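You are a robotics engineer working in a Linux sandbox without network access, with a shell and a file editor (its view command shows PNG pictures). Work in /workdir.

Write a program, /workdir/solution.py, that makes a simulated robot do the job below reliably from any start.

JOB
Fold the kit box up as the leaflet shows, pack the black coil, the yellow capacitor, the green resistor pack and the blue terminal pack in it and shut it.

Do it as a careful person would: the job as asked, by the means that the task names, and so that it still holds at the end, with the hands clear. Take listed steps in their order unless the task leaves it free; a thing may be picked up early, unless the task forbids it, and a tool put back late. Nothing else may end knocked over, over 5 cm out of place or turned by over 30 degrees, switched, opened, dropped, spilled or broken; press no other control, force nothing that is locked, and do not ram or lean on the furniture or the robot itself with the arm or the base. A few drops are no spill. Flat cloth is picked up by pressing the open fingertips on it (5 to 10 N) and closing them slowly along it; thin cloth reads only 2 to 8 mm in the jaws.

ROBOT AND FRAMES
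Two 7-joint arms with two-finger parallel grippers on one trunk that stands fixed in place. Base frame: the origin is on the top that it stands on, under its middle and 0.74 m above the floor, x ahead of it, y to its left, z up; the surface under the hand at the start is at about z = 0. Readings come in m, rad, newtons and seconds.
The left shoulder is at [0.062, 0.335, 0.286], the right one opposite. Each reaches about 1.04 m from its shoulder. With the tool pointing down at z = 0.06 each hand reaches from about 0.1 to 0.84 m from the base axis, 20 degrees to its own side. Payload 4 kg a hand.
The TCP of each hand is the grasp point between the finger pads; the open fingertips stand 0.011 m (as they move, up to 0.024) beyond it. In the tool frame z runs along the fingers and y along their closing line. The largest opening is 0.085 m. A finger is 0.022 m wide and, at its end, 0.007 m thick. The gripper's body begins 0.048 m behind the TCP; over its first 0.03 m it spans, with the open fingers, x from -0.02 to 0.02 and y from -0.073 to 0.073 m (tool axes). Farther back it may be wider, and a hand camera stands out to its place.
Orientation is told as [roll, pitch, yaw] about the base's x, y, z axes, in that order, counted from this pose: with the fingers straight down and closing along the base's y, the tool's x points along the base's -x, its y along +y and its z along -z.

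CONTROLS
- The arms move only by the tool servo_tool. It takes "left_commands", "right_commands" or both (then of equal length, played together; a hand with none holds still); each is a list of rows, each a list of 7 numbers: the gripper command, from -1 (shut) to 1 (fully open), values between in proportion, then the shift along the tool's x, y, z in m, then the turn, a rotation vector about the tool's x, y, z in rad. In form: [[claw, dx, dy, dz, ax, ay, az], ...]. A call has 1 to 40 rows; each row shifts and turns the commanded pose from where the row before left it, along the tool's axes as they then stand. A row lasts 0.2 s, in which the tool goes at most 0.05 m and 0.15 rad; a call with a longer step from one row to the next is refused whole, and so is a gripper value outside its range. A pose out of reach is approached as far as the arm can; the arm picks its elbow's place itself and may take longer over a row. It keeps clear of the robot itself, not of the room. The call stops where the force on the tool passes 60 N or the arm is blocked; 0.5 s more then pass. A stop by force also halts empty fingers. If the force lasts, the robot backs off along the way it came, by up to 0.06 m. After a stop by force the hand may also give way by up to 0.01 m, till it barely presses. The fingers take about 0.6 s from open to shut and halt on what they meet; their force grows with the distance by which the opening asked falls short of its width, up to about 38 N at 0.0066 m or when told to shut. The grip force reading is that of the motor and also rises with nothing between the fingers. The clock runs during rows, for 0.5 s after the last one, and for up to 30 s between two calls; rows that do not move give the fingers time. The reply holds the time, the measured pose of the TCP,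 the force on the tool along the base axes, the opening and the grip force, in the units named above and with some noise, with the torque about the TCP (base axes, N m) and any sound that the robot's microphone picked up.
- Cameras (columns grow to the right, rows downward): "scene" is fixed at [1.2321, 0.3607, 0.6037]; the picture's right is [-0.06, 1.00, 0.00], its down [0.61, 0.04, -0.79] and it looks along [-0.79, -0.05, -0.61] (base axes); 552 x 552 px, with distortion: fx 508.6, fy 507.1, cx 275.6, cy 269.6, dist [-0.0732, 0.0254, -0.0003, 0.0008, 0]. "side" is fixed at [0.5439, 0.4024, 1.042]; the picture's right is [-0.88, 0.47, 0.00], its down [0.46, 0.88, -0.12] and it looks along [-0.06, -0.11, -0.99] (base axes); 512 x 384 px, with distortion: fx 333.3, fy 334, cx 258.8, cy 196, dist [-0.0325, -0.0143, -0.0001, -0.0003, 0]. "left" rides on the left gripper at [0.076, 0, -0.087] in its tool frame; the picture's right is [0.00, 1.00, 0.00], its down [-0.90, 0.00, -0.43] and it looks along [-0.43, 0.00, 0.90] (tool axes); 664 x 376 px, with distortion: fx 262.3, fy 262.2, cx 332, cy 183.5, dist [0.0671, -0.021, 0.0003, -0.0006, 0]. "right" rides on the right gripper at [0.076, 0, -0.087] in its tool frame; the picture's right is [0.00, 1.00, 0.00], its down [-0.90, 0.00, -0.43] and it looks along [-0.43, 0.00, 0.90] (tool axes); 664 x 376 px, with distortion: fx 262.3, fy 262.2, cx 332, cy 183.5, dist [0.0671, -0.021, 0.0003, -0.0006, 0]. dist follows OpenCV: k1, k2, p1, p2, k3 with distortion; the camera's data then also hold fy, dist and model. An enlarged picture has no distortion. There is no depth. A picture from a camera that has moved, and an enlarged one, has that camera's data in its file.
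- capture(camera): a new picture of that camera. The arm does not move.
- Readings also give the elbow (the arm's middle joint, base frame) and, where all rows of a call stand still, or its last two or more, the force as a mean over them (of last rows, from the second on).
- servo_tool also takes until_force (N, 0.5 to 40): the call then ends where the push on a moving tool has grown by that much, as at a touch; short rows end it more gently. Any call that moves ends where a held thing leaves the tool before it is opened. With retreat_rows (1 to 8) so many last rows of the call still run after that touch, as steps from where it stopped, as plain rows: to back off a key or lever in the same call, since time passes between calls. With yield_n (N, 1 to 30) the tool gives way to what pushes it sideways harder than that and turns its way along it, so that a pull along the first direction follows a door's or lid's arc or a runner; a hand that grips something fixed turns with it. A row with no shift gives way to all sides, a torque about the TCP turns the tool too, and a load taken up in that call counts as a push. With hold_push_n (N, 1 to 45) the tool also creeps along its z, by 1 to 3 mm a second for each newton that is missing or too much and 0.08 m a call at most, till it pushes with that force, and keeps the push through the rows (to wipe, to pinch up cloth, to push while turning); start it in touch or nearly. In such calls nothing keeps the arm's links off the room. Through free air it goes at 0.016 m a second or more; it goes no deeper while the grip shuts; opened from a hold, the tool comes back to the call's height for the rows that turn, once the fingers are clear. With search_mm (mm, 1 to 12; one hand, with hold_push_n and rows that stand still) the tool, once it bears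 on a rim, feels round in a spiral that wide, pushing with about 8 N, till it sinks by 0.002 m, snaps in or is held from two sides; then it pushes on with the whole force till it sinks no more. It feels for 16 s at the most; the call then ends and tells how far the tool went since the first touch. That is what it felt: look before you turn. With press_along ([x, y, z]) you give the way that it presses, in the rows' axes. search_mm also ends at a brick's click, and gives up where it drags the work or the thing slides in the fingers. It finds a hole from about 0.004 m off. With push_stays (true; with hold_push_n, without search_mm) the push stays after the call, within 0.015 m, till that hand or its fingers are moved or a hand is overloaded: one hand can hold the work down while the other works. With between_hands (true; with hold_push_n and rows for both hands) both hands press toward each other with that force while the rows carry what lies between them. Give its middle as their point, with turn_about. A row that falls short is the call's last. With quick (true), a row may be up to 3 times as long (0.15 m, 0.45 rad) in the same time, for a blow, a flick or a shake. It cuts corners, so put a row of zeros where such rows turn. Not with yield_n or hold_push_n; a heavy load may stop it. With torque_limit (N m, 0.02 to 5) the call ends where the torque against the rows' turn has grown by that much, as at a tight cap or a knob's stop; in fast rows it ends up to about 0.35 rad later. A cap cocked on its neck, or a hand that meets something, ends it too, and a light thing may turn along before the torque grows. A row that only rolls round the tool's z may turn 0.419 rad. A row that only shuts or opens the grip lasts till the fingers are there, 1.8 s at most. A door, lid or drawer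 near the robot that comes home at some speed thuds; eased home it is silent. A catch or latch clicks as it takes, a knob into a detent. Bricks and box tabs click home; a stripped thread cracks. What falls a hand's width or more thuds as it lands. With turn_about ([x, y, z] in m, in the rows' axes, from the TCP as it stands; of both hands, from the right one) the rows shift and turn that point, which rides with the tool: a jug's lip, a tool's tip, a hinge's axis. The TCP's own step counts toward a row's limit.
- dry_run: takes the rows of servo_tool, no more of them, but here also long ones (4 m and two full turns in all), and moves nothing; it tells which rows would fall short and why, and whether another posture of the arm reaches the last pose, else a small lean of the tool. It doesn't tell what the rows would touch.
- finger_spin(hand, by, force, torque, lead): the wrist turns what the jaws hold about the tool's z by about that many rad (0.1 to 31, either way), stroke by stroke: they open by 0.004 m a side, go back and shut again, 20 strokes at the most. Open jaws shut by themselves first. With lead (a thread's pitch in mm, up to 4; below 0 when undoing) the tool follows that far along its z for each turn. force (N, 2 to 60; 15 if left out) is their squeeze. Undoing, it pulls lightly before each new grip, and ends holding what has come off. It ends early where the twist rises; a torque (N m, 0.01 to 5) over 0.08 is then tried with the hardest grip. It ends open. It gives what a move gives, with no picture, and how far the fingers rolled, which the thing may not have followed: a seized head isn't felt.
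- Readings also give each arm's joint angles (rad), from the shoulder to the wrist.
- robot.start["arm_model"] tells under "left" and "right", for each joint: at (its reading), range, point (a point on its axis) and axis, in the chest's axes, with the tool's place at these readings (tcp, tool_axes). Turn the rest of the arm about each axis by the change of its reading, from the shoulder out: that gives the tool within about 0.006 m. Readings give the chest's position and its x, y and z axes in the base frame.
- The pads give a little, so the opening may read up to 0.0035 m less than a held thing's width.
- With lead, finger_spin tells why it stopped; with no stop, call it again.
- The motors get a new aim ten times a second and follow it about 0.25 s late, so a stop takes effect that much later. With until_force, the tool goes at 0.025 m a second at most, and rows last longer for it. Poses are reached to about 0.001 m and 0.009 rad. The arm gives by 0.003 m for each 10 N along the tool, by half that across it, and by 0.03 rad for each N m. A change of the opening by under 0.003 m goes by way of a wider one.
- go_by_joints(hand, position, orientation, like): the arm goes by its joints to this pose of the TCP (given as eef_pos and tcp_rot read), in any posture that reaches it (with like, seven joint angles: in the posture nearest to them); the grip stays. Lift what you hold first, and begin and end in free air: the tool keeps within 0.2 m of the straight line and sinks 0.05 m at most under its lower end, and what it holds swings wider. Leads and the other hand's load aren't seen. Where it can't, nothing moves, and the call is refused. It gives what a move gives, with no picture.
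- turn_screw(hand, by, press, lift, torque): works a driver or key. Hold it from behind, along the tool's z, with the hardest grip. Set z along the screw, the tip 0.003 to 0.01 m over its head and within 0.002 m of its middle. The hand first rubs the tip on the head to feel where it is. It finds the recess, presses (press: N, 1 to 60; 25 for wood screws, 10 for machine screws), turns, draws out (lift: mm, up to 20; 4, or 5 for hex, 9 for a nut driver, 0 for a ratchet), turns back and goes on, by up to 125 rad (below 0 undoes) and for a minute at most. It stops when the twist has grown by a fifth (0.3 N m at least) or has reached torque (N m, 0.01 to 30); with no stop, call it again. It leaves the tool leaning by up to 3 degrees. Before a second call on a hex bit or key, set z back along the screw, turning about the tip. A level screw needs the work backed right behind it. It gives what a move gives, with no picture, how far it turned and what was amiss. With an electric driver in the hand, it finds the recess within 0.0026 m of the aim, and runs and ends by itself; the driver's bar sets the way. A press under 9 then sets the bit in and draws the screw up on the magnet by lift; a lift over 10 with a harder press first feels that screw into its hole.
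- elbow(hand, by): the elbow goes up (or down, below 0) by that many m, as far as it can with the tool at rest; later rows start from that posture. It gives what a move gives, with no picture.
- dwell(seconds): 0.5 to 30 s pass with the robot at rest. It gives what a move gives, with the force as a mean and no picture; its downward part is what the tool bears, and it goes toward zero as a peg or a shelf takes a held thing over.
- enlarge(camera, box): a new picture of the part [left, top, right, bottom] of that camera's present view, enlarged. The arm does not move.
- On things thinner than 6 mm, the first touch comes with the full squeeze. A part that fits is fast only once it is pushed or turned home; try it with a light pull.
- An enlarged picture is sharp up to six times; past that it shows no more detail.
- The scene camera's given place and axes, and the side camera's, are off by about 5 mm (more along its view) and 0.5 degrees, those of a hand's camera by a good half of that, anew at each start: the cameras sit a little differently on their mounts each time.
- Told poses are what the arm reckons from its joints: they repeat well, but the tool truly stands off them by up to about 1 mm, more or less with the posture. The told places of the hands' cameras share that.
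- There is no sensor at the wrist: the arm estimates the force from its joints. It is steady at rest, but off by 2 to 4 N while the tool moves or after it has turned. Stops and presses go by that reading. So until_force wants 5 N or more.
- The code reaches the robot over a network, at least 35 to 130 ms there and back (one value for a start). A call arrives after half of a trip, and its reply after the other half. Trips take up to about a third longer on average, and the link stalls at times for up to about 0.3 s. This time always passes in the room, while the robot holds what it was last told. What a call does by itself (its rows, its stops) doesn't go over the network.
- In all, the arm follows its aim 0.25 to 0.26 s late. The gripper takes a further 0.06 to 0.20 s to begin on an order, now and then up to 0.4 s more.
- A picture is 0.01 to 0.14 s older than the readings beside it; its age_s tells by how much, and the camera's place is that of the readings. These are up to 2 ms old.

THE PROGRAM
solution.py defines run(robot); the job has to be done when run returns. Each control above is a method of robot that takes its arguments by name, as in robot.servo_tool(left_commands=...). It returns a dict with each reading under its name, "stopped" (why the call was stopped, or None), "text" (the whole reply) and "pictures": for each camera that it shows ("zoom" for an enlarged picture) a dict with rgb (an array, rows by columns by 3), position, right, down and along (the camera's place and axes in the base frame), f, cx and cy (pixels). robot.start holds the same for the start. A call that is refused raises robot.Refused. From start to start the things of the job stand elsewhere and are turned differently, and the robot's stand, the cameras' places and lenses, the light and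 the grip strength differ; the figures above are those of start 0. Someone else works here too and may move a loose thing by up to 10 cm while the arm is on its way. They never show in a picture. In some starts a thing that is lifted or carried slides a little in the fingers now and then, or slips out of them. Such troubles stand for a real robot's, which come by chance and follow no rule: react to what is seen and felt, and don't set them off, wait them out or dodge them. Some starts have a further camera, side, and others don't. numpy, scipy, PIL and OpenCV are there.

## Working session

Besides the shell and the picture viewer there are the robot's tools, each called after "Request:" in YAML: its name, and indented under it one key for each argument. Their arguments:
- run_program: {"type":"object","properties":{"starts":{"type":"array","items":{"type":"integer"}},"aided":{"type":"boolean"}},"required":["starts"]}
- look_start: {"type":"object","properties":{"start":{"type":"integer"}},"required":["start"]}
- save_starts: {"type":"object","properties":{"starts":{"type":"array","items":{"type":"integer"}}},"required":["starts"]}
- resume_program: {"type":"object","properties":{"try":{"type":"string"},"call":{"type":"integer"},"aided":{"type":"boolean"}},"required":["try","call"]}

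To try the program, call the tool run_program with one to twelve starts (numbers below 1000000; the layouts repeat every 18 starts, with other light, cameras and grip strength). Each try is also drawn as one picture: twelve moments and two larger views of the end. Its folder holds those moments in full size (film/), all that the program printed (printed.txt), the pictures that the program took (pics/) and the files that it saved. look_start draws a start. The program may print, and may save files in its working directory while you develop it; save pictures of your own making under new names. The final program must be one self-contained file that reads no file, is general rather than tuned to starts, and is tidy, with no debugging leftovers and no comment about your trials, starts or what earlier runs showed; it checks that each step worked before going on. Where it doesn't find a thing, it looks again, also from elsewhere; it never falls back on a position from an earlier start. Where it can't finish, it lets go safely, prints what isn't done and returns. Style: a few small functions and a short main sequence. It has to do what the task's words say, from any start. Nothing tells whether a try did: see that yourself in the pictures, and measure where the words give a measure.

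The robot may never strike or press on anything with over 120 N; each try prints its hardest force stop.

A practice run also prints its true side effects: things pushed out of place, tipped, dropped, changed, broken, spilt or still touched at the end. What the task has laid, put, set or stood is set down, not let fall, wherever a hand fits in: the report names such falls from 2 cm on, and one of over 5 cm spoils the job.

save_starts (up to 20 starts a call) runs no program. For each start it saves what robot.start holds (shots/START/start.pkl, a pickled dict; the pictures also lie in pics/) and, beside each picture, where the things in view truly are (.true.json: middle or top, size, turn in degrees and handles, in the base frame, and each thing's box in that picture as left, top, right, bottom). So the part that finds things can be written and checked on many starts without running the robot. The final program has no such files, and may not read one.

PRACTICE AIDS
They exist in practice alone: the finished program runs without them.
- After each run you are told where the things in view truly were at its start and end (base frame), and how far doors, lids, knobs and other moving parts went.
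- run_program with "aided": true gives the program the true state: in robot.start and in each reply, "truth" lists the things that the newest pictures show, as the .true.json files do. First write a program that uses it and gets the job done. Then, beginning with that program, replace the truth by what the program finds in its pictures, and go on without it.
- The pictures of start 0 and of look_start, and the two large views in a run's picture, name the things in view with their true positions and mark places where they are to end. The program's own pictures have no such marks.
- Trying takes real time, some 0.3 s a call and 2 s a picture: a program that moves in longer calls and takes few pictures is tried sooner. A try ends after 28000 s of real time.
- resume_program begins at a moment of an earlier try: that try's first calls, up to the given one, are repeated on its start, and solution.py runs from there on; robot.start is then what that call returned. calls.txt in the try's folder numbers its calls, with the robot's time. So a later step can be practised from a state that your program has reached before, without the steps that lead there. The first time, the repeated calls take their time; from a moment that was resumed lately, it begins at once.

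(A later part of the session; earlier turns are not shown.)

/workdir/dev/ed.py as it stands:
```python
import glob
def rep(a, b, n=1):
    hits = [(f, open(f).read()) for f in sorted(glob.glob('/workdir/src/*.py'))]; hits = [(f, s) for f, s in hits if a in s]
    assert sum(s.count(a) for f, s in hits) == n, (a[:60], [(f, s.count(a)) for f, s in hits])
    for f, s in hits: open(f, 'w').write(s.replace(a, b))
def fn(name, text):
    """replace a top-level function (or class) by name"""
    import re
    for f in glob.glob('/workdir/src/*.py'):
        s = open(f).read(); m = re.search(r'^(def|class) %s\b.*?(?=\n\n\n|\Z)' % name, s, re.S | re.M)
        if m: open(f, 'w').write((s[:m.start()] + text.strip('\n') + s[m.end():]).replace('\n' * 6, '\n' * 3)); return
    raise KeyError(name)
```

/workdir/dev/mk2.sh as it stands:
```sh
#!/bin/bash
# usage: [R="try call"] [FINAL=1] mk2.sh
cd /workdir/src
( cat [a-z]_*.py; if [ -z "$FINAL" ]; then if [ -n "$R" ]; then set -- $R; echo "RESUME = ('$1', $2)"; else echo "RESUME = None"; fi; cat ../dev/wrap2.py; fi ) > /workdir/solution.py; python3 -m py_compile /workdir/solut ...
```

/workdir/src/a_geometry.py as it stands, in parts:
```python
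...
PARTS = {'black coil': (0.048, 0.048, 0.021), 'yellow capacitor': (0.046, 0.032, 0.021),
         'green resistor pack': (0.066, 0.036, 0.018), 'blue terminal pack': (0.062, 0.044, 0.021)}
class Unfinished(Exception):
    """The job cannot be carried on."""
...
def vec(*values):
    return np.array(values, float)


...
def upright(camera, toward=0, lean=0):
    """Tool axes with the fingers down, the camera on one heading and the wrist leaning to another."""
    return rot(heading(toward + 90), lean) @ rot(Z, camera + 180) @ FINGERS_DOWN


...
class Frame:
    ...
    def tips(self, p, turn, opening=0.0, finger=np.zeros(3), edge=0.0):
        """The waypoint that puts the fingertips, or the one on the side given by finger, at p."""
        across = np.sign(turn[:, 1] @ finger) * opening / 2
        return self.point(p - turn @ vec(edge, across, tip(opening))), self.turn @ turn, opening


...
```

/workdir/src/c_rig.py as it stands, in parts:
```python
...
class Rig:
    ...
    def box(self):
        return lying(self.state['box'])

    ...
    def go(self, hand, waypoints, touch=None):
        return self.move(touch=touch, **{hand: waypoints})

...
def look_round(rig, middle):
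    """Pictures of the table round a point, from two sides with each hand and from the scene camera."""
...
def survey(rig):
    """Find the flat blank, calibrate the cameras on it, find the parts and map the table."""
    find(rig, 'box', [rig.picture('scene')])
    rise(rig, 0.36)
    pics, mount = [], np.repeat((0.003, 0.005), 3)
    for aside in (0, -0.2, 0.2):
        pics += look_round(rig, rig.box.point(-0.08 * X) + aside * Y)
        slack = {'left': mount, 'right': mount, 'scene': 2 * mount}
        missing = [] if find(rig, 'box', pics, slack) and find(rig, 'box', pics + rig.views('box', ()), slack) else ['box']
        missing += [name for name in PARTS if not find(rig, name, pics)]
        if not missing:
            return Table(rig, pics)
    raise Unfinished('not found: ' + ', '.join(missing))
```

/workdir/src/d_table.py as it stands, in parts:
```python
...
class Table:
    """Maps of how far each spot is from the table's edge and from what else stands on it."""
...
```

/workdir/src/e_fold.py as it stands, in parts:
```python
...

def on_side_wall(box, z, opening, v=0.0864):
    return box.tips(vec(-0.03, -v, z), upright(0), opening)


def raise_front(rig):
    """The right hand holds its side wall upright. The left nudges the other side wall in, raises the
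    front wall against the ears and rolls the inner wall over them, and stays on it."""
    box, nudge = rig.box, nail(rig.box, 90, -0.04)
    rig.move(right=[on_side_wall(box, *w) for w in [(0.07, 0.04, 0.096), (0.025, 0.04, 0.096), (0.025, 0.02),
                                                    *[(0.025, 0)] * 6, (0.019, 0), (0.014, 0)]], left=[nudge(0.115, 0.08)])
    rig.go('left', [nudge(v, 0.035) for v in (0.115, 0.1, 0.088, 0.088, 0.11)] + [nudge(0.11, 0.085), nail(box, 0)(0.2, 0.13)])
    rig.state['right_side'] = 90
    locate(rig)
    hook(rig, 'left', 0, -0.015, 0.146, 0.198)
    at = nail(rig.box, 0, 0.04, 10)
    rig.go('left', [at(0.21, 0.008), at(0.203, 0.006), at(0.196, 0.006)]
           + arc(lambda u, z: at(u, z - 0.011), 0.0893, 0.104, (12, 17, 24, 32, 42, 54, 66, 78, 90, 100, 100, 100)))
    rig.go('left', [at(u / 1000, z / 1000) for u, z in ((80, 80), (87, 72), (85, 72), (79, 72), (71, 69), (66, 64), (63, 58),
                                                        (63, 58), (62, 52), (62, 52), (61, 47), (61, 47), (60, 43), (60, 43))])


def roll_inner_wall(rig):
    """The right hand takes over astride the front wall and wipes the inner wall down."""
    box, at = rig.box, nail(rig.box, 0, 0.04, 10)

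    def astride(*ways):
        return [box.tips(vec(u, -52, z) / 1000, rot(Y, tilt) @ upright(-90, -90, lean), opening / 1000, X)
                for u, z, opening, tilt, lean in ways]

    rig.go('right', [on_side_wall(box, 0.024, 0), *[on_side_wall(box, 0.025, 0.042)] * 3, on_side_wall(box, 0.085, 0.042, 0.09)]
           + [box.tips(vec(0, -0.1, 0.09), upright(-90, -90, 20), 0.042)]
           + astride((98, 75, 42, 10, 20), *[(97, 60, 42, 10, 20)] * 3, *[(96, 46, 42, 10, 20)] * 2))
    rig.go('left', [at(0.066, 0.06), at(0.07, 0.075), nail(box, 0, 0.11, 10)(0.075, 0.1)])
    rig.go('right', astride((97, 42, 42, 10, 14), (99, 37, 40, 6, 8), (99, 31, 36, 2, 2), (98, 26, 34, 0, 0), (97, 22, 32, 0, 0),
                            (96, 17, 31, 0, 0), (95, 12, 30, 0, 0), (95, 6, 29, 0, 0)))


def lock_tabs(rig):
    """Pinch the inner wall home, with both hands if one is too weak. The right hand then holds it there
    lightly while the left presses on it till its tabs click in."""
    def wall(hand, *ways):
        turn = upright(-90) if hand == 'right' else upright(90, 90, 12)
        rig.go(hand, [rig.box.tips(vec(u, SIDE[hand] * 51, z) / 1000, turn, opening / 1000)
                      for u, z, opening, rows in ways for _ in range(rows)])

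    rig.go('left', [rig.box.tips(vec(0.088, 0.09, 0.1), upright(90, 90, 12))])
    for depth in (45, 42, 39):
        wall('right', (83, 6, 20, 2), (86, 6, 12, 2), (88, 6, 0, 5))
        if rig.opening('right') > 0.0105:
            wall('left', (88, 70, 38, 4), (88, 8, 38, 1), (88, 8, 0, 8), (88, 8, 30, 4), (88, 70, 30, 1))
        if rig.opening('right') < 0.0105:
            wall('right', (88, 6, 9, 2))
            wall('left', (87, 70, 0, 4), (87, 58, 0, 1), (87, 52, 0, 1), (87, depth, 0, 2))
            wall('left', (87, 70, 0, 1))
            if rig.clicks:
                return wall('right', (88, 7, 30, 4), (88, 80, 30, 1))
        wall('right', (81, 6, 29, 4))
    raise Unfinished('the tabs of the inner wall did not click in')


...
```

View /workdir/tmp/a.png

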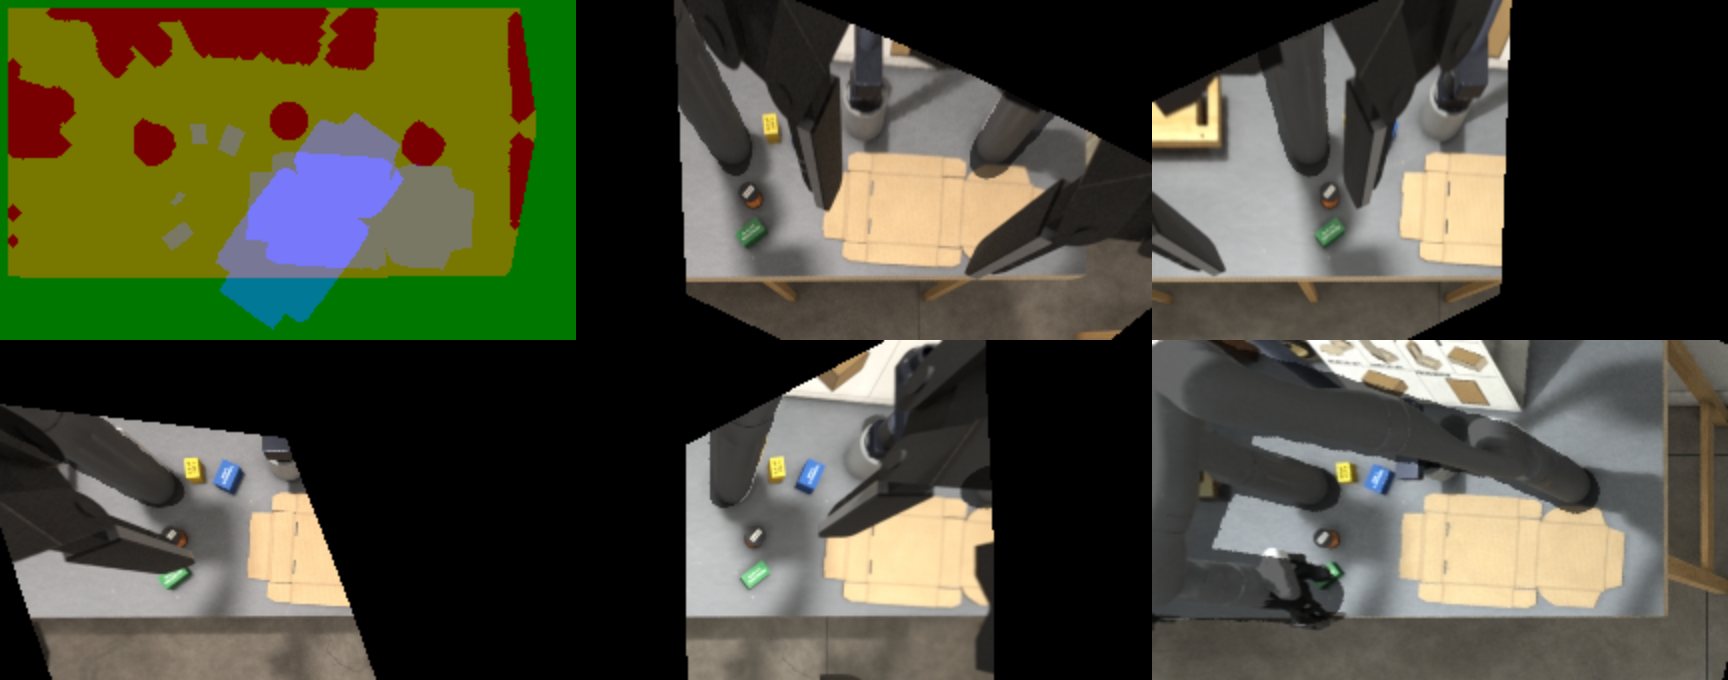

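```bash
cd /workdir/src; PYTHONPATH=../dev python3 - <<'E'
from ed import *
rep("""        if not missing:
            return Table(rig, pics)
""","""        if not missing:
            parts = np.mean([rig.state[name] for name in PARTS], 0)
            return Table(rig, pics + (look_round(rig, parts) if abs(parts[1] - rig.box.origin[1]) > 0.25 else []))
""")
E
cd ..; dev/mk2.sh; python3 dev/mock.py 14 122
```

```text
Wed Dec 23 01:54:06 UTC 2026
14  goal [  0.3    0.01 -36.  ] black r 151>136/25 [ 0.33  -0.405] green r 126>112/15 [ 0.285 -0.51 ] blue  r 65>67/-15 [ 0.33 -0.3 ] slid [  0.239   0.076 -82.335] blue  r -23>-29/0 [ 0.21  -0.585] slid [  0.23   -0.067 -78.534] slid [  0.3    0.01 -36.  ] black r -14>-79/0 [0.306 0.073] yello r -177>154/35 [ 0.33 -0.24] yello r -26>-79/0 [ 0.332 -0.035] green r -68>11/0 [0.278 0.012] blue  r -50>11/0 [0.377 0.031] 
    558 s, 163 calls, 143 pics, cpu 28; take right j4 142, take right j7 184, carry right j4 149, carry right j7 177, take right pole overlap -4, carry right pole overlap -4, slide left j4 142, slide hands overlap -6, hover hands overlap 0, pinned right j7 212, hook right j7 181, bend_side right j7 181, hover right j7 220, hook right j4 141
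122  goal [  0.3    0.01 -36.  ] black l -83>-76/15 [ 0.24 -0.36] green r 125>118/15 [ 0.33 -0.42] blue  r 66>64/-15 [ 0.345 -0.315] slid [  0.234   0.03  -82.843] blue  r -28>-23/0 [ 0.285 -0.51 ] black r -154>-147/15 [ 0.225 -0.585] slid [  0.3    0.01 -36.  ] black r -47>-80/0 [0.313 0.065] yello l -176>-171/35 [ 0.15  -0.195] yello r -171>167/25 [ 0.33  -0.255] yello r -15>-80/0 [ 0.341 -0.045] green r -35>10/0 [0.287 0.003] blue  r -39>10/0 [0.385 0.021] 
    579 s, 172 calls, 152 pics, cpu 28; hover hands overlap 38, take right pole overlap 0, carry right pole overlap 0, carry right j4 149, take right j7 176, pinned right j7 212, hook right j7 181, bend_side right j7 181, hover right j7 220, hook right j4 141, bend_ears right j7 203, raise_front right j7 212, roll_inner_w right j4 146, tip_tray right short 8
```

Request:
run_program:
  starts: [50,49,71]
  aided: true

```text
start 50: the program ran to its end; ended at 284 s after 152 calls; force stops 0; side effects: none; picture: runs/044_start50/film.png
truly, at the start (base frame, m): kit box middle [0.225, 0.102, 0.002], turned -4.0 degrees; black coil middle [0.195, -0.278, 0.011], turned 140.0 degrees; kit box inside top [0.225, 0.104, 0.003], turned -4.0 degrees; yellow capacitor middle [0.032, -0.225, 0.011], turned -174.0 degrees; green resistor pack middle [0.287, -0.277, 0.009], turned -53.0 degrees; blue terminal pack middle [0.049, -0.144, 0.011], turned -24.0 degrees; kit box right front ear middle [0.329, -0.023, 0.002], turned to -0.0 degrees (shut 90.0, open 0.0); kit box right side middle [0.337, 0.094, 0.002], turned to 0.0 degrees (shut 90.0, open 0.0); kit box right back ear middle [0.344, 0.211, 0.002], turned to 0.0 degrees (shut 90.0, open 0.0); kit box front wall middle [0.217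, -0.015, 0.002], turned to -0.0 degrees (shut 90.0, open 0.0)
truly, at the end (base frame, m): kit box middle [0.262, -0.045, 0.002], turned 30.0 degrees; black coil middle [0.287, -0.513, 0.011], turned 113.0 degrees; kit box inside top [0.261, -0.044, 0.003], turned 30.0 degrees; yellow capacitor middle [0.032, -0.225, 0.011], turned -174.0 degrees; green resistor pack middle [0.331, -0.421, 0.009], turned -47.0 degrees; blue terminal pack middle [0.359, -0.33, 0.011], turned 39.0 degrees; kit box right side middle [0.36, 0.01, 0.002], turned to 0.1 degrees (shut 90.0, open 0.0); kit box right front ear middle [0.417, -0.092, 0.002], turned to 0.0 degrees (shut 90.0, open 0.0); kit box right back ear middle [0.302, 0.111, 0.002], turned to 0.2 degrees (shut 90.0, open 0.0); kit box front wall middle [0.32, -0.147, 0.002], turned to 0.0 degrees (shut 90.0, open 0.0); kit box back wall middle [0.204, 0.057, 0.002], turned to 0.0 degrees (shut 90.0, open 0.0); kit box left side middle [0.164, -0.101, 0.002], turned to 0.1 degrees (shut 90.0, open 0.0); kit box wall top middle [0.334, -0.172, 0.002], turned to -0.0 degrees (shut 90.0, open 0.0); kit box left front ear middle [0.223, -0.203, 0.002], turned to 0.9 degrees (shut 90.0, open 0.0); kit box left back ear middle [0.107, 0.001, 0.002], turned to 1.0 degrees (shut 90.0, open 0.0); kit box inner wall middle [0.348, -0.197, 0.002], turned to -0.0 degrees (shut 90.0, open 0.0)
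truly, parts that move: kit box right front ear turns from 90 (shut) to 0 (open) degrees: -0 at the start, -0 to -0 on the way, 0 at the end; kit box right side turns from 90 (shut) to 0 (open) degrees: 0 at the start, 0 to 0.1 on the way, 0.1 at the end; kit box right back ear turns from 90 (shut) to 0 (open) degrees: 0 at the start, 0 to 0.2 on the way, 0.2 at the end; kit box front wall turns from 90 (shut) to 0 (open) degrees: -0 at the start, -0 to -0 on the way, 0 at the end; kit box right lid wing turns from 90 (shut) to 0 (open) degrees: 0 at the start, 0 to 0 on the way, 0 at the end; kit box lid turns from 90 (shut) to 0 (open) degrees: 0 at the start, 0 to 0 on the way, 0 at the end; kit box back wall turns from 90 (shut) to 0 (open) degrees: -0 at the start, -0.1 to 0.1 on the way, 0 at the end; kit box lid flap turns from 90 (shut) to 0 (open) degrees: 0 at the start, 0 to 0 on the way, 0 at the end
put_aside was broken off: the right hand cannot reach
put_aside was broken off: the right hand cannot reach
slide was broken off: stopped in row 16 (left hand): the arm was blocked (arm near the other arm); the commanded pose is now the measured one
slide was broken off: the left hand cannot reach
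Stopped: the right hand cannot reach. Not done: raise the left side, raise the right side, turn the left ears in, turn the right ears in, lock the front wall, crease the lid, pack the parts, shut the box.

start 49: the program ran to its end; ended at 423 s after 238 calls; force stops 0; side effects: none; picture: runs/044_start49/film.png
truly, at the start (base frame, m): kit box middle [0.428, 0.177, 0.002], turned 86.0 degrees; black coil middle [0.666, 0.323, 0.011], turned -84.0 degrees; kit box inside top [0.426, 0.177, 0.003], turned 86.0 degrees; yellow capacitor middle [0.771, 0.206, 0.011], turned -178.0 degrees; green resistor pack middle [0.731, 0.107, 0.009], turned -41.0 degrees; blue terminal pack middle [0.886, 0.166, 0.011], turned 166.0 degrees; leaflet middle [0.405, -0.159, 0.133], turned 173.0 degrees; kit box left side middle [0.419, 0.065, 0.002], turned to 0.0 degrees (shut 90.0, open 0.0); kit box left back ear middle [0.303, 0.074, 0.002], turned to 0.0 degrees (shut 90.0, open 0.0); kit box right front ear middle [0.554, 0.28, 0.002], turned to -0.0 degrees (shut 90.0, open 0.0); kit box right side middle [0.437, 0.289, 0.002], turned to 0.0 degrees (shut 90.0, open 0.0); kit box left front ear middle [0.536, 0.056, 0.002], turned to -0.0 degrees (shut 90.0, open 0.0); kit box back wall middle [0.311, 0.186, 0.002], turned to -0.0 degrees (shut 90.0, open 0.0); kit box left lid wing middle [0.188, 0.093, 0.002], turned to 0.0 degrees (shut 90.0, open 0.0); kit box right back ear middle [0.32, 0.298, 0.002], turned to 0.0 degrees (shut 90.0, open 0.0); kit box front wall middle [0.545, 0.168, 0.002], turned to -0.0 degrees (shut 90.0, open 0.0)
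truly, at the end (base frame, m): kit box middle [0.455, 0.18, 0.002], turned 87.0 degrees; black coil middle [0.417, 0.222, 0.014], turned -123.0 degrees; kit box inside top [0.453, 0.181, 0.003], turned 87.0 degrees; yellow capacitor middle [0.493, 0.138, 0.014], turned 132.0 degrees; green resistor pack middle [0.418, 0.15, 0.012], turned 42.0 degrees; blue terminal pack middle [0.491, 0.215, 0.014], turned -138.0 degrees; kit box left lid wing middle [0.448, 0.098, 0.033], turned to 87.8 degrees (shut 90.0, open 0.0); kit box right lid wing middle [0.456, 0.263, 0.033], turned to 87.8 degrees (shut 90.0, open 0.0); kit box left side middle [0.45, 0.094, 0.027], turned to 89.2 degrees (shut 90.0, open 0.0); kit box right side middle [0.459, 0.267, 0.027], turned to 89.2 degrees (shut 90.0, open 0.0); kit box lid middle [0.448, 0.181, 0.052], turned to 91.4 degrees (shut 90.0, open 0.0); kit box left back ear middle [0.363, 0.127, 0.027], turned to 89.6 degrees (shut 90.0, open 0.0); kit box right back ear middle [0.369, 0.243, 0.027], turned to 89.6 degrees (shut 90.0, open 0.0); kit box left front ear middle [0.54, 0.118, 0.027], turned to 89.6 degrees (shut 90.0, open 0.0); kit box right front ear middle [0.546, 0.233, 0.027], turned to 89.6 degrees (shut 90.0, open 0.0); kit box wall top middle [0.543, 0.176, 0.053], turned to 82.8 degrees (shut 90.0, open 0.0)
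truly, parts that move: kit box left side turns from 90 (shut) to 0 (open) degrees: 0 at the start, 0 to 90.6 on the way, 89.2 at the end; kit box left back ear turns from 90 (shut) to 0 (open) degrees: 0 at the start, -11.2 to 90 on the way, 89.6 at the end; kit box right front ear turns from 90 (shut) to 0 (open) degrees: -0 at the start, -11.4 to 114 on the way, 89.6 at the end; kit box right side turns from 90 (shut) to 0 (open) degrees: 0 at the start, 0 to 90 on the way, 89.2 at the end; kit box left front ear turns from 90 (shut) to 0 (open) degrees: -0 at the start, -11.2 to 108.1 on the way, 89.6 at the end; kit box back wall turns from 90 (shut) to 0 (open) degrees: -0 at the start, -7.1 to 90.5 on the way, 88.7 at the end; kit box left lid wing turns from 90 (shut) to 0 (open) degrees: 0 at the start, 0 to 101.9 on the way, 87.8 at the end; kit box right back ear turns from 90 (shut) to 0 (open) degrees: 0 at the start, -11.4 to 90.1 on the way, 89.6 at the end

start 71: the program ran to its end; ended at 329 s after 166 calls; force stops 1, the hardest at 60 N; side effects: none; picture: runs/044_start71/film.png
truly, at the start (base frame, m): kit box middle [0.5, 0.187, 0.002], turned 58.0 degrees; black coil middle [0.738, 0.192, 0.011], turned -125.0 degrees; kit box inside top [0.499, 0.188, 0.003], turned 58.0 degrees; yellow capacitor middle [0.818, 0.229, 0.011], turned -68.0 degrees; green resistor pack middle [0.761, 0.088, 0.009], turned -79.0 degrees; blue terminal pack middle [0.835, 0.062, 0.011], turned 114.0 degrees; leaflet middle [0.34, -0.135, 0.133], turned -164.0 degrees; kit box right back ear middle [0.459, 0.343, 0.002], turned to 0.0 degrees (shut 90.0, open 0.0); kit box right lid wing middle [0.355, 0.395, 0.002], turned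 to 0.0 degrees (shut 90.0, open 0.0); kit box right side middle [0.559, 0.282, 0.002], turned to 0.0 degrees (shut 90.0, open 0.0); kit box back wall middle [0.4, 0.248, 0.002], turned to -0.0 degrees (shut 90.0, open 0.0); kit box lid middle [0.305, 0.306, 0.002], turned to 0.0 degrees (shut 90.0, open 0.0); kit box left front ear middle [0.542, 0.03, 0.002], turned to -0.0 degrees (shut 90.0, open 0.0); kit box left side middle [0.442, 0.091, 0.002], turned to 0.0 degrees (shut 90.0, open 0.0); kit box lid flap middle [0.213, 0.363, 0.002], turned to 0.0 degrees (shut 90.0, open 0.0); kit box right front ear middle [0.659, 0.221, 0.002], turned to -0.0 degrees (shut 90.0, open 0.0)
truly, at the end (base frame, m): kit box middle [0.47, 0.243, 0.002], turned 65.0 degrees; black coil middle [0.751, 0.3, 0.011], turned -124.0 degrees; kit box inside top [0.469, 0.244, 0.003], turned 65.0 degrees; yellow capacitor middle [0.818, 0.229, 0.011], turned -68.0 degrees; green resistor pack middle [0.75, 0.0, 0.009], turned -71.0 degrees; blue terminal pack middle [0.835, 0.062, 0.011], turned 114.0 degrees; kit box wall top middle [0.55, 0.206, 0.053], turned to 85.6 degrees (shut 90.0, open 0.0); kit box left front ear middle [0.526, 0.154, 0.028], turned to 89.6 degrees (shut 90.0, open 0.0); kit box right front ear middle [0.575, 0.258, 0.028], turned to 89.6 degrees (shut 90.0, open 0.0); kit box inner wall middle [0.547, 0.207, 0.028], turned to 93.6 degrees (shut 90.0, open 0.0); kit box front wall middle [0.553, 0.204, 0.027], turned to 89.5 degrees (shut 90.0, open 0.0); kit box left side middle [0.433, 0.165, 0.027], turned to 89.0 degrees (shut 90.0, open 0.0); kit box right side middle [0.507, 0.322, 0.027], turned to 89.0 degrees (shut 90.0, open 0.0); kit box left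 back ear middle [0.362, 0.229, 0.028], turned to 83.2 degrees (shut 90.0, open 0.0); kit box right back ear middle [0.412, 0.335, 0.028], turned to 82.7 degrees (shut 90.0, open 0.0); kit box back wall middle [0.364, 0.293, 0.002], turned to -0.1 degrees (shut 90.0, open 0.0)
truly, parts that move: kit box right back ear turns from 90 (shut) to 0 (open) degrees: 0 at the start, -8.6 to 83.6 on the way, 82.7 at the end; kit box right lid wing turns from 90 (shut) to 0 (open) degrees: 0 at the start, 0 to 0 on the way, 0 at the end; kit box right side turns from 90 (shut) to 0 (open) degrees: 0 at the start, -0.1 to 91.6 on the way, 89 at the end; kit box back wall turns from 90 (shut) to 0 (open) degrees: -0 at the start, -0.5 to 0.2 on the way, -0.1 at the end; kit box lid turns from 90 (shut) to 0 (open) degrees: 0 at the start, -0.1 to 0 on the way, -0.1 at the end; kit box left front ear turns from 90 (shut) to 0 (open) degrees: -0 at the start, -10.1 to 106.8 on the way, 89.6 at the end; kit box left side turns from 90 (shut) to 0 (open) degrees: 0 at the start, 0 to 90.5 on the way, 89 at the end; kit box lid flap turns from 90 (shut) to 0 (open) degrees: 0 at the start, 0 to 0 on the way, 0 at the end
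make_front was broken off: stopped in row 8 (right hand): the force on the tool passed its limit at 60 N (the readings are from after the stop); the commanded pose is now the measured one
Stopped: the tabs of the inner wall did not click in. Not done: lock the front wall, crease the lid, pack the parts, shut the box.
```

```bash
cd /workdir; grep -n -A60 "raise_front:3" runs/044_start71/log.txt | cut -d- -f2- | cut -c1-230 | head -70
```

```text
(no output)
```

```bash
cd /workdir; grep -v "see \|pic" runs/044_start50/log.txt | cut -c1-250 | sed -n 12,200p
```

```text
[28] 55s take:5 L70 F-0,3,2 R85 F6,1,-2 | 
[31] 59s take:15 L47 F-1,4,4 R85 F6,1,-3 | 
[32] 60s carry:9 L47 F-1,2,-0 R85 F6,2,-3 | black(224,-345,43 y134 t0)
[33] 62s set_down:2 L47 F1,-1,1 R85 F0,0,1 | black(224,-345,11 y134 t0)
[34] 64s set_down:3 L56 F1,1,1 R85 F-0,0,0 | 
[35] 67s rise:3 L71 F1,1,1 R85 F-0,1,-1 | 
[36] 69s hover:4 L85 F-0,1,1 R85 F1,-1,2 right hand out of reach,:row 10 (row 10: the arm would meet the other arm; short by 0.017 m and 0.017 rad) | 
[37] 71s rise:3 L85 F-1,1,1 R85 F1,-0,2 | 
[38] 72s rise:3 L85 F-1,1,1 R85 F1,-1,2 | 
[39] 77s look_round:5 L85 F0,1,2 R85 F-1,0,2 | 
[40] 83s look_round:5 L85 F0,2,1 R85 F-1,2,-1 | 
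[43] 88s look_round:7 L85 F2,-1,0 R85 F-0,-0,2 | 
[47] 89s hover:4 L85 F0,0,2 R85 F-1,-1,3 | 
[52] 97s take:5 L85 F1,1,1 R58 F-2,-3,2 | 
[55] 101s take:15 L85 F1,1,1 R36 F-1,-2,2 | 
[56] 103s carry:9 L85 F1,2,2 R36 F-3,-2,3 | green(331,-420,41 y-47 t0)
[57] 106s set_down:2 L85 F-0,0,-1 R36 F1,-1,-1 | green(331,-421,9 y-47 t0)
[58] 108s set_down:3 L85 F-1,0,-1 R44 F1,-2,1 | 
[59] 110s rise:3 L85 F-1,0,-2 R60 F1,-1,1 | 
[60] 117s hover:4 L85 F0,-2,-1 R85 F4,-1,-1 | 
[65] 126s take:5 L66 F2,-4,-3 R85 F3,1,-2 | leafl(-236,8,133 y85 t0)
[68] 130s take:15 L44 F2,-4,-3 R85 F2,0,-2 | 
[69] 132s carry:9 L44 F1,-2,-4 R85 F2,1,-2 | blue(359,-330,42 y39 t0)
[70] 134s set_down:2 L44 F-0,-2,0 R85 F0,-1,0 | blue(359,-330,11 y39 t0)
[71] 137s set_down:3 L52 F-1,-1,1 R85 F0,-0,0 | 
[72] 139s rise:3 L67 F-1,-1,1 R85 F-0,-0,1 | 
[73] 140s hover:4 L85 F-3,-2,-4 R85 F3,2,7 right hand out of reach,:row 3 (row 3: the arm would meet the other arm; short by 0.017 m and 0.035 rad) | 
[74] 142s rise:3 L85 F-2,-1,-4 R85 F4,1,8 | 
[75] 144s rise:3 L85 F-3,-2,-4 R85 F4,1,8 | 
[76] 147s look_round:5 L85 F-0,3,2 R85 F1,2,2 | 
[77] 151s look_round:5 L85 F-1,2,2 R85 F2,0,-1 | 
[80] 156s look_round:7 L85 F-2,0,0 R85 F1,1,-0 | 
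[84] 157s hover:4 L85 F-2,2,3 R85 F0,0,1 | 
[89] 162s slide:15 L0 F-1,2,2 R0 F1,1,0 | 
[90] 164s slide:16 L0 F-0,0,18 R0 F1,-2,8 | 
[91] 164s slide:23 L0 F-1,0,6 R0 F2,0,1 | 
[92] 171s slide:24 L0 F2,4,8 R0 F-1,1,-1 | box(227,-50,2 y-95 t0)
[93] 172s slide:25 L0 F-1,1,0 R0 F1,0,-2 | box(220,-53,2 y-95 t0)
[94] 175s hover:4 L85 F-0,-2,-0 R85 F-0,-2,-1 | 
[99] 185s take:5 L85 F0,0,0 R70 F-3,-2,2 | 
[102] 189s take:15 L85 F-0,-0,-1 R48 F-3,-2,0 | 
[103] 191s carry:9 L85 F0,1,-1 R48 F-1,-2,2 | black(286,-514,42 y112 t0)
[104] 192s set_down:2 L85 F-0,-0,-0 R48 F-1,0,-1 | black(287,-512,11 y113 t0)
[105] 195s set_down:3 L85 F-0,-1,-0 R56 F-2,-1,-4 | 
[106] 197s rise:3 L85 F-0,-0,-0 R71 F-0,-0,-4 | 
[107] 203s hover:4 L85 F0,-1,1 R85 F0,2,-4 | 
[112] 207s slide:15 L0 F-0,-0,2 R0 F2,5,-1 | 
[113] 209s slide:16 L0 F-2,2,10 R0 F-0,-0,13 | 
[114] 210s slide:23 L0 F0,-1,4 R0 F-0,0,3 | 
[115] 218s slide:24 L0 F7,10,-1 R0 F-13,-14,6 | box(317,2,2 y-51 t0)
[116] 219s slide:25 L0 F1,0,1 R0 F-1,-0,-4 | 
[117] 222s hover:4 L85 F0,-0,0 R85 F-3,-5,-0 | 
[122] 228s slide:15 L0 F1,-1,-1 R0 F-1,-0,-2 | 
[123] 230s slide:16 L0 F-1,1,0 R0 F-1,-4,14 | 
[124] 231s slide:22 L0 F-1,2,0 R0 F-0,0,0 | 
[125] 232s slide:15 L0 F0,0,1 R0 F-1,-1,0 | 
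[126] 234s slide:16 L0 F-4,4,17 R0 F-1,-3,19 | 
[127] 235s slide:23 L0 F-2,3,9 R0 F-0,-2,8 | 
[128] 240s slide:24 L0 F-0,2,1 R0 F2,-1,-0 STOP stopped in row 16 (left hand): the arm was blocked (arm near the other arm); the commanded | box(274,-37,2 y-58 t0)
[129] 243s rise:3 L60 F1,0,-1 R60 F2,0,0 | box(274,-40,2 y-58 t0)
[130] 245s rise:3 L75 F-0,1,-1 R76 F1,1,-0 | 
[131] 250s look_round:5 L76 F-1,2,-1 R76 F2,1,2 | 
[132] 254s look_round:5 L75 F-1,2,-0 R76 F0,0,-2 | 
[135] 258s look_round:7 L85 F0,-0,-1 R85 F-1,-2,-1 | 
[139] 262s hover:4 L85 F-1,0,-0 R85 F-1,-2,1 | 
[144] 266s slide:15 L0 F-2,2,-0 R0 F1,2,2 | 
[145] 268s slide:16 L0 F2,-1,0 R0 F0,0,16 | 
[146] 269s slide:22 L0 F1,-1,1 R0 F-1,-1,-3 | 
[147] 273s slide:15 L0 F1,-1,0 R0 F-1,-2,0 | 
[148] 275s slide:16 L0 F-1,3,16 R0 F1,-1,22 | 
[149] 275s slide:23 L0 F0,1,8 R0 F2,0,12 | 
[150] 279s slide:24 L0 F2,2,7 R0 F6,1,10 left hand out of reach, :row 6 (row 6: the arm would meet the other arm; short by 0.003 m and 0.0 rad) | box(262,-45,2 y-60 t0)
[151] 281s rise:3 L60 F0,-0,0 R60 F0,2,0 right hand out of reach,:row 5 (row 5: the arm would meet the other arm; short by 0.027 m and 0.017 rad) | 
[152] 284s rise:3 L75 F-1,-0,1 R75 F1,2,-5 | 
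```

```bash
cd /workdir; grep -v "pic *|* *$" runs/044_start71/log.txt | sed -n '/raise_front/,$p' | cut -c1-230 | head -90
```

```text
[116] 197s raise_front:4 L0 F-0,0,-0 R3 F-5,-5,20 | box(486,225,2 y-24 t0) rs=90
[117] 202s raise_front:6 L0 F2,0,-0 R3 F-3,-5,21 | ls=74
[120]    see box [90 63 60] err 0.9 -0.0 -0.4 ls 67/74 lfe 86/82 
[121] 205s hook:3 L0 F9,-1,-1 R3 F-4,-4,20 | 
[122] 209s hook:8 L0 F1,0,1 R3 F-7,-2,20 | box(483,229,2 y-24 t0) inner=4 top=12
[123] 214s raise_front:11 L0 F2,-1,1 R3 F-7,-2,20 | inner=13 top=26 lfe=88 front=84 rfe=89
[124] 217s raise_front:13 L0 F1,1,24 R3 F-5,-1,20 | top=71 inner=9 lfe=116 front=91 rfe=107 ls=82
[125] 224s roll_inner_wall:8 L0 F0,1,23 R42 F-2,-1,7 | top=81 rfe=97 ls=88
[126] 226s roll_inner_wall:11 L0 F1,1,0 R42 F-2,-1,7 | inner=12
[127] 228s roll_inner_wall:12 L0 F0,1,-0 R28 F-0,-3,6 STOP stopped in row 8 (right hand): the force on the tool passed its limit at 60 N (the reading | box(487,231,2 y-23 t0) inner=20 lfe=112 ls=91
[128] 232s rise:3 L60 F1,-0,1 R60 F-1,-1,2 | box(468,240,2 y-25 t0) inner=8 rfe=85 top=46 lfe=82 front=52 rs=74 ls=74
[129] 234s rise:3 L74 F0,-1,1 R76 F-2,-1,2 | 
[130] 237s look_round:5 L74 F0,0,1 R76 F-2,-1,2 | 
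[131] 245s look_round:5 L74 F-0,-0,0 R76 F-1,-0,1 | 
[134] 250s look_round:7 L85 F1,-0,-1 R85 F-1,-0,1 | 
[137]    see box [37 39 49 56 38; 38 39 52 54 38] err -1.5 -3.8 -1.2 front 0/52 top 0/46 inner 0/8 ls 67/74 lfe 86/82 rs 90/74 
[138] 254s hover:4 L85 F-1,0,0 R85 F-2,-2,2 | 
[141]    see box [70 73 59] err 1.3 0.8 0.2 front 92/52 top 82/46 inner 98/8 ls 81/74 lbe 80/83 
[142]    see black [82] err -1.4 -0.3 0.0 
[142]    see yello [50; 50] err -2.8 -2.5 -9.3 
[142]    see green [85] err -4.8 -0.2 -1.1 
[142]    see blue [79] err -4.3 -0.2 -1.2 
[143] 260s raise_front:4 L0 F0,-0,-1 R3 F-5,-8,22 | rs=90 rfe=88
[144] 265s raise_front:6 L0 F0,0,0 R3 F-4,-6,20 | box(469,243,2 y-25 t0)
[147]    see box [84 41 60] err 3.5 -0.6 -0.2 front 54/51 top 82/46 inner 98/8 ls 79/74 lfe 85/82 lbe 80/83 rbe 81/84 
[148] 268s hook:3 L0 F1,-0,0 R3 F-4,-5,20 | 
[149] 272s hook:8 L0 F1,0,1 R3 F-3,-5,20 | 
[150] 276s raise_front:11 L0 F1,-0,2 R3 F-3,-4,18 | top=52 front=72
[151] 279s raise_front:13 L0 F1,-2,21 R3 F-3,-4,17 | top=94 lfe=110 front=80 ls=91
[152] 286s roll_inner_wall:8 L0 F1,-2,21 R43 F2,-2,12 | 
[153] 287s roll_inner_wall:11 L0 F2,-0,1 R44 F-0,-1,11 | rfe=92 top=81 front=84 rs=87 lfe=104 ls=86
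[154] 289s roll_inner_wall:12 L0 F1,0,1 R35 F-12,-17,54 | top=88 inner=26 front=88 lfe=98 ls=92
[155] 292s lock_tabs:8 L0 F1,-0,1 R36 F2,-11,41 | box(469,246,2 y-25 t0) top=95 inner=63 lfe=90 rs=90
[156] 295s wall:2 L0 F1,1,1 R37 F-8,-11,41 | 
[157] 300s wall:2 L30 F1,0,-1 R37 F-2,-8,40 | box(474,248,2 y-27 t0) top=90 inner=72
[158] 301s wall:2 L30 F1,-0,-0 R37 F4,-7,39 | top=85 inner=77 ls=89
[159] 304s wall:2 L30 F0,-1,0 R38 F-4,-6,40 | top=90 inner=73
[160] 309s wall:2 L30 F0,-0,-0 R35 F-0,2,12 heard:click, click | box(472,246,2 y-25 t0) inner=98 top=82
[161] 310s wall:2 L30 F0,-1,-0 R35 F-2,-3,6 HELD | 
[162] 312s wall:2 L30 F1,-0,0 R37 F1,-0,15 | inner=95
[163] 314s wall:2 L30 F1,-0,1 R35 F-6,-0,16 | top=85
[164] 319s wall:2 L30 F0,-0,0 R35 F-5,-0,16 | 
[165] 321s wall:2 L30 F1,-1,1 R35 F3,-1,16 | 
[166] 329s rise:3 L60 F1,-0,0 R60 F-1,-1,2 | box(470,243,2 y-25 t0)
```

```bash
cd /workdir; for r in runs/038_* runs/040_* runs/043_start46 runs/044_start49 runs/044_start71; do echo $r; grep -E "bend_ears|raise_front|roll_inner" $r/log.txt | tail -n +4 | head -8 | cut -d' ' -f3- | cut -c1-150; done | sed -e 's/raise_front/rf/; s/roll_inner_wall/ri/' | awk '/^runs/{print; next} {sub(/ L[0-9]+ F[-0-9,]+ R[0-9]+ F[-0-9,]+/,""); printf "%s ;", $0} /ri:12/{print ""}'
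```

```text
runs/038_start11
runs/038_start12
bend_ears:8 | rfe=84 ;rf:4 | rs=90 ;rf:6 | ls=74 ;rf:11 | inner=15 top=26 lfe=87 front=83 rfe=89 ;rf:13 | top=71 inner=9 lfe=115 front=91 rfe=109 ls=83 ;ri:8 | top=83 rfe=104 ls=89 ;ri:11 | rfe=94 inner=12 ;ri:12 HELD | box(471,212,2 y-2 t1) rfe=89 inner=82 front=88 top=74 lfe=89 ;
runs/038_start15
bend_ears:8 | rfe=82 ;rf:4 | rs=90 ;rf:6 | ls=75 ;rf:11 | inner=15 top=28 lfe=87 front=82 rfe=89 ;rf:13 | box(450,165,1 y-4 t0) top=72 inner=8 lfe=114 front=91 ls=83 rfe=108 ;ri:8 | rfe=103 top=84 ls=90 ;ri:11 | rfe=92 inner=12 ;ri:12 HELD | box(458,169,21 y-4 t2) inner=68 front=88 top=89 lfe=90 ;
runs/038_start16
runs/038_start4
bend_ears:8 | rfe=83 ;rf:4 | rs=90 ;rf:6 | ls=74 ;rf:11 | inner=21 top=18 lfe=88 front=84 rfe=89 ;rf:13 | box(454,188,1 y-5 t0) top=66 inner=14 lfe=112 front=91 rfe=107 ls=82 ;ri:8 | rfe=96 top=81 ls=89 ;ri:11 | top=77 inner=18 ;ri:12 | box(458,190,2 y-5 t0) rfe=90 inner=66 top=91 lfe=90 ;
runs/038_start6
bend_ears:8 | rfe=82 ;rf:4 | box(447,164,2 y-3 t0) rs=90 ;rf:6 | ls=74 ;rf:11 | inner=21 top=18 lfe=88 front=84 rfe=89 ;rf:13 | top=67 inner=14 lfe=113 front=91 rfe=107 ls=82 ;ri:8 | rfe=101 top=80 ls=90 ;ri:11 | rfe=92 inner=18 ;ri:12 | box(450,169,2 y-3 t0) inner=60 top=96 lfe=90 ;
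runs/038_start7
bend_ears:8 | rfe=85 ;rf:4 | rs=90 ;rf:6 | ls=75 ;rf:11 | inner=15 top=28 lfe=87 front=82 rfe=89 ;rf:13 | box(437,163,1 y-8 t0) top=72 inner=8 lfe=114 front=91 rfe=104 ls=83 ;ri:8 | top=83 rfe=98 ls=89 ;ri:11 | inner=12 ;ri:12 | box(441,165,2 y-8 t0) rfe=90 inner=63 top=94 lfe=90 ;
runs/038_start8
bend_ears:8 | rfe=84 ;rf:4 | rs=90 ;rf:6 | ls=74 ;rf:11 | inner=19 top=20 lfe=88 front=85 rfe=89 ;rf:13 | box(439,169,1 y0 t0) top=68 inner=13 lfe=113 front=91 rfe=109 ls=83 ;ri:8 | rfe=105 top=82 ls=90 ;ri:11 | rfe=102 top=78 inner=17 ;ri:12 | box(442,170,2 y-0 t0) rfe=90 inner=58 top=96 lfe=90 ;
runs/040_start36
bend_ears:8 | rfe=84 ;rf:4 | rs=90 ;rf:6 | ls=74 ;rf:11 | inner=18 top=25 lfe=87 front=83 rfe=89 ;rf:13 | top=68 inner=12 lfe=114 front=91 rfe=110 ls=82 ;ri:8 | top=82 ls=90 ;ri:11 | rfe=99 ;ri:12 HELD | box(476,200,3 y-9 t0) rfe=89 inner=77 front=88 top=76 lfe=89 ;
runs/040_start37
bend_ears:8 | rfe=84 ;rf:4 | box(455,161,2 y-4 t0) rs=90 ;rf:6 | ls=75 ;rf:11 | inner=17 top=23 lfe=88 front=84 rfe=89 ;rf:13 | top=69 inner=11 lfe=113 front=91 rfe=109 ls=83 ;ri:8 | top=82 rfe=102 ls=89 ;ri:11 | rfe=94 top=79 inner=15 ;ri:12 HELD | box(460,166,8 y-4 t3) rfe=90 inner=60 top=90 front=88 lfe=90 ;
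runs/040_start46
runs/040_start47
bend_ears:8 | rfe=82 ;rf:4 | rs=90 ;rf:6 | ls=75 ;rf:11 | inner=23 top=20 lfe=87 front=83 rfe=89 ;rf:13 | top=66 inner=15 lfe=112 front=91 rfe=107 ls=82 ;ri:8 | top=81 ls=90 ;ri:11 | rfe=92 top=78 inner=18 ;ri:12 | box(453,188,2 y-4 t0) inner=57 top=97 lfe=90 ;
runs/040_start52
bend_ears:8 | rfe=84 ;rf:4 | box(450,163,2 y-3 t0) rs=90 ;rf:6 | ls=74 ;rf:11 | inner=17 top=25 lfe=87 front=82 rfe=89 ;rf:13 | top=70 inner=10 lfe=114 front=91 rfe=109 ls=83 ;ri:8 | top=82 rfe=106 ls=89 ;ri:11 | rfe=97 inner=14 ;ri:12 HELD | rfe=90 inner=64 top=91 lfe=90 ;
runs/040_start53
bend_ears:8 | rfe=84 ;rf:4 | rs=91 ;rf:6 | ls=74 ;rf:11 | inner=14 top=29 lfe=87 front=82 rfe=89 ;rf:13 | top=71 inner=9 lfe=116 front=91 rfe=110 ls=82 ;ri:8 | top=82 rfe=107 ls=89 ;ri:11 | rfe=96 ;ri:12 HELD | box(496,244,2 y-23 t0) rfe=90 inner=71 front=88 top=86 lfe=90 ;
runs/043_start46
bend_ears:8 | rfe=84 ;rf:4 | rs=90 ;rf:6 | ls=75 ;rf:11 | inner=24 top=16 lfe=88 front=84 rfe=89 ;rf:13 | top=62 inner=19 lfe=110 front=91 rfe=110 ls=82 ;ri:8 | rfe=105 top=79 inner=16 ls=89 ;ri:11 | rfe=94 top=75 inner=22 rs=88 ;ri:12 | box(459,157,2 y-1 t0) rfe=90 inner=56 top=97 lfe=90 ;
runs/044_start49
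bend_ears:8 | rfe=84 ;rf:4 | rs=91 ;rf:6 | ls=74 ;rf:11 | inner=19 top=20 lfe=88 front=86 rfe=89 ;rf:13 | top=67 inner=14 lfe=113 front=91 rfe=108 ls=82 ;ri:8 | rfe=102 top=82 ls=90 ;ri:11 | rfe=94 top=78 inner=17 rs=88 ;ri:12 | box(451,176,2 y-3 t0) rfe=90 inner=59 top=96 lfe=90 ;
runs/044_start71
bend_ears:8 | rfe=85 ;rf:4 | box(486,225,2 y-24 t0) rs=90 ;rf:6 | ls=74 ;rf:11 | inner=13 top=26 lfe=88 front=84 rfe=89 ;rf:13 | top=71 inner=9 lfe=116 front=91 rfe=107 ls=82 ;ri:8 | top=81 rfe=97 ls=88 ;ri:11 | inner=12 ;ri:12 STOP stopped in row 8 (right hand): the force on the tool passed its limit at 60 N (the reading | box(487,2 ;
```

View /workdir/runs/044_start71/film.png

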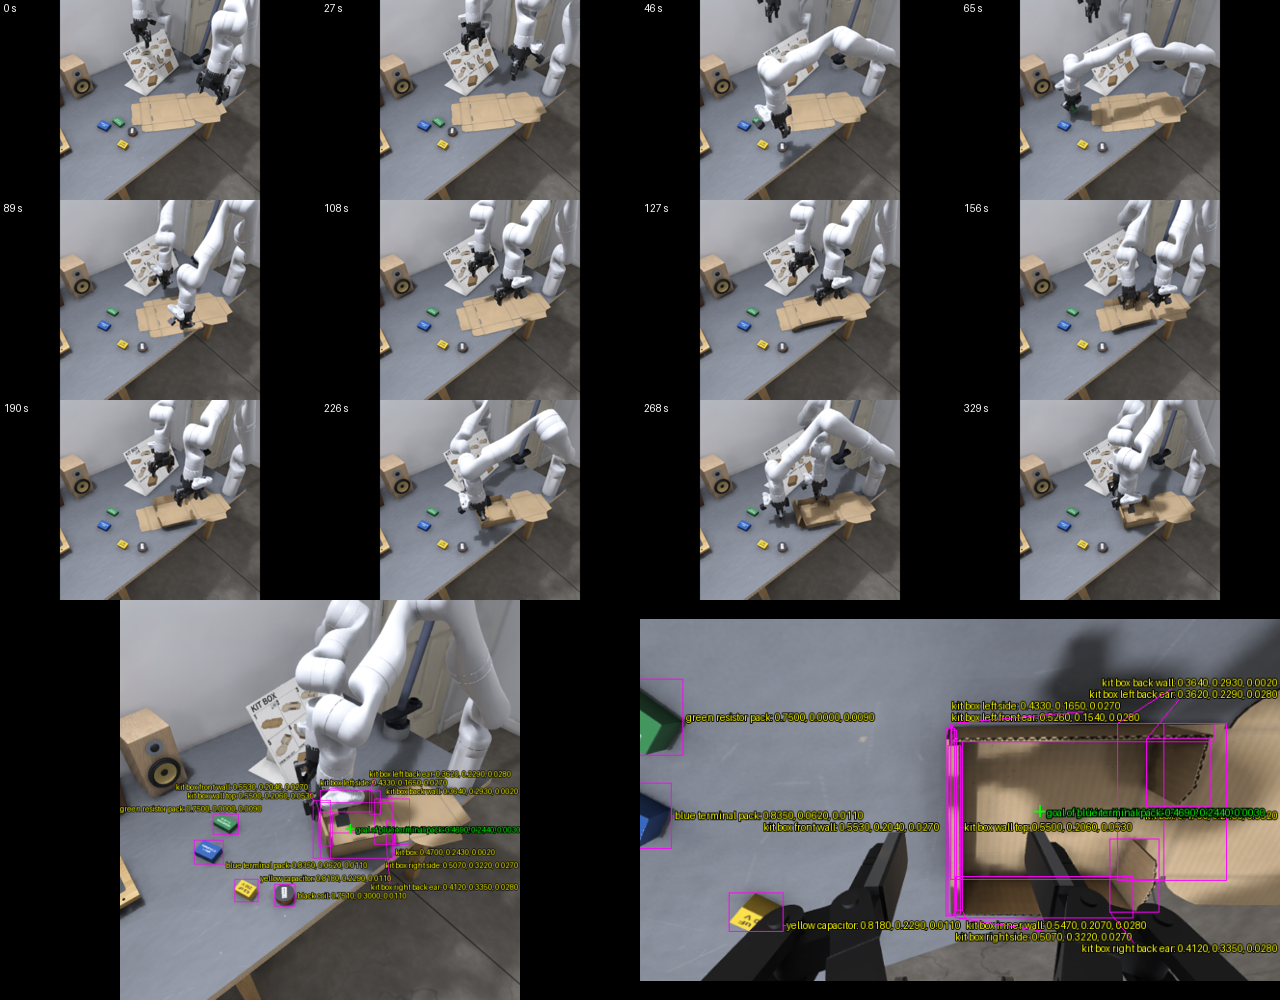

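```bash
cd /workdir; cp -r src keep/src044; cd src; PYTHONPATH=../dev python3 - <<'E'
from ed import *
fn('on_side_wall','''def on_side_wall(box, s, z, opening, v=0.0864):
    return box.tips(vec(-0.03, s * v, z), upright(0), opening)
''')
rep("on_side_wall(box, *w)","on_side_wall(box, -1, *w)")
rep("[on_side_wall(box, 0.024, 0), *[on_side_wall(box, 0.025, 0.042)] * 3, on_side_wall(box, 0.085, 0.042, 0.09)]","[on_side_wall(box, -1, *w) for w in [(0.024, 0), *[(0.025, 0.042)] * 3, (0.085, 0.042, 0.09)]]")
rep("""    rig.go('right', astride((97, 42, 42, 10, 14), (99, 37, 40, 6, 8), (99, 31, 36, 2, 2), (98, 26, 34, 0, 0), (97, 22, 32, 0, 0),
                            (96, 17, 31, 0, 0), (95, 12, 30, 0, 0), (95, 6, 29, 0, 0)))
""","""    rig.go('left', [on_side_wall(box, 1, *w) for w in [(0.08, 0.04), (0.025, 0.04), (0.025, 0.02), *[(0.025, 0)] * 4]])
    rig.go('right', astride(*[(96, 50, 42, 10, 20)] * 2))
    rig.go('right', astride(*[(96, 54, 42, 10, 20)] * 2))
    rig.go('right', astride(*[(96, 58, 42, 10, 20)] * 2))
    for w in ((96, 50, 42, 10, 20), (97, 42, 42, 10, 14), (99, 37, 40, 6, 8), (99, 31, 36, 2, 2), (98, 26, 34, 0, 0), (97, 22, 32, 0, 0),
                            (96, 17, 31, 0, 0), (95, 12, 30, 0, 0), (95, 6, 29, 0, 0)): rig.go('right', astride(w))
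    rig.go('left', [on_side_wall(box, 1, z, 0.04) for z in (0.025,) * 4 + (0.09,)])
""")
rep("""    lock_tabs(rig)
""","""    lock_tabs(rig)
    raise Unfinished('test')
""")
E
cd ..; R="044_start71 125" dev/mk2.sh
```

```text
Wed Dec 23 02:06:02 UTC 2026
```

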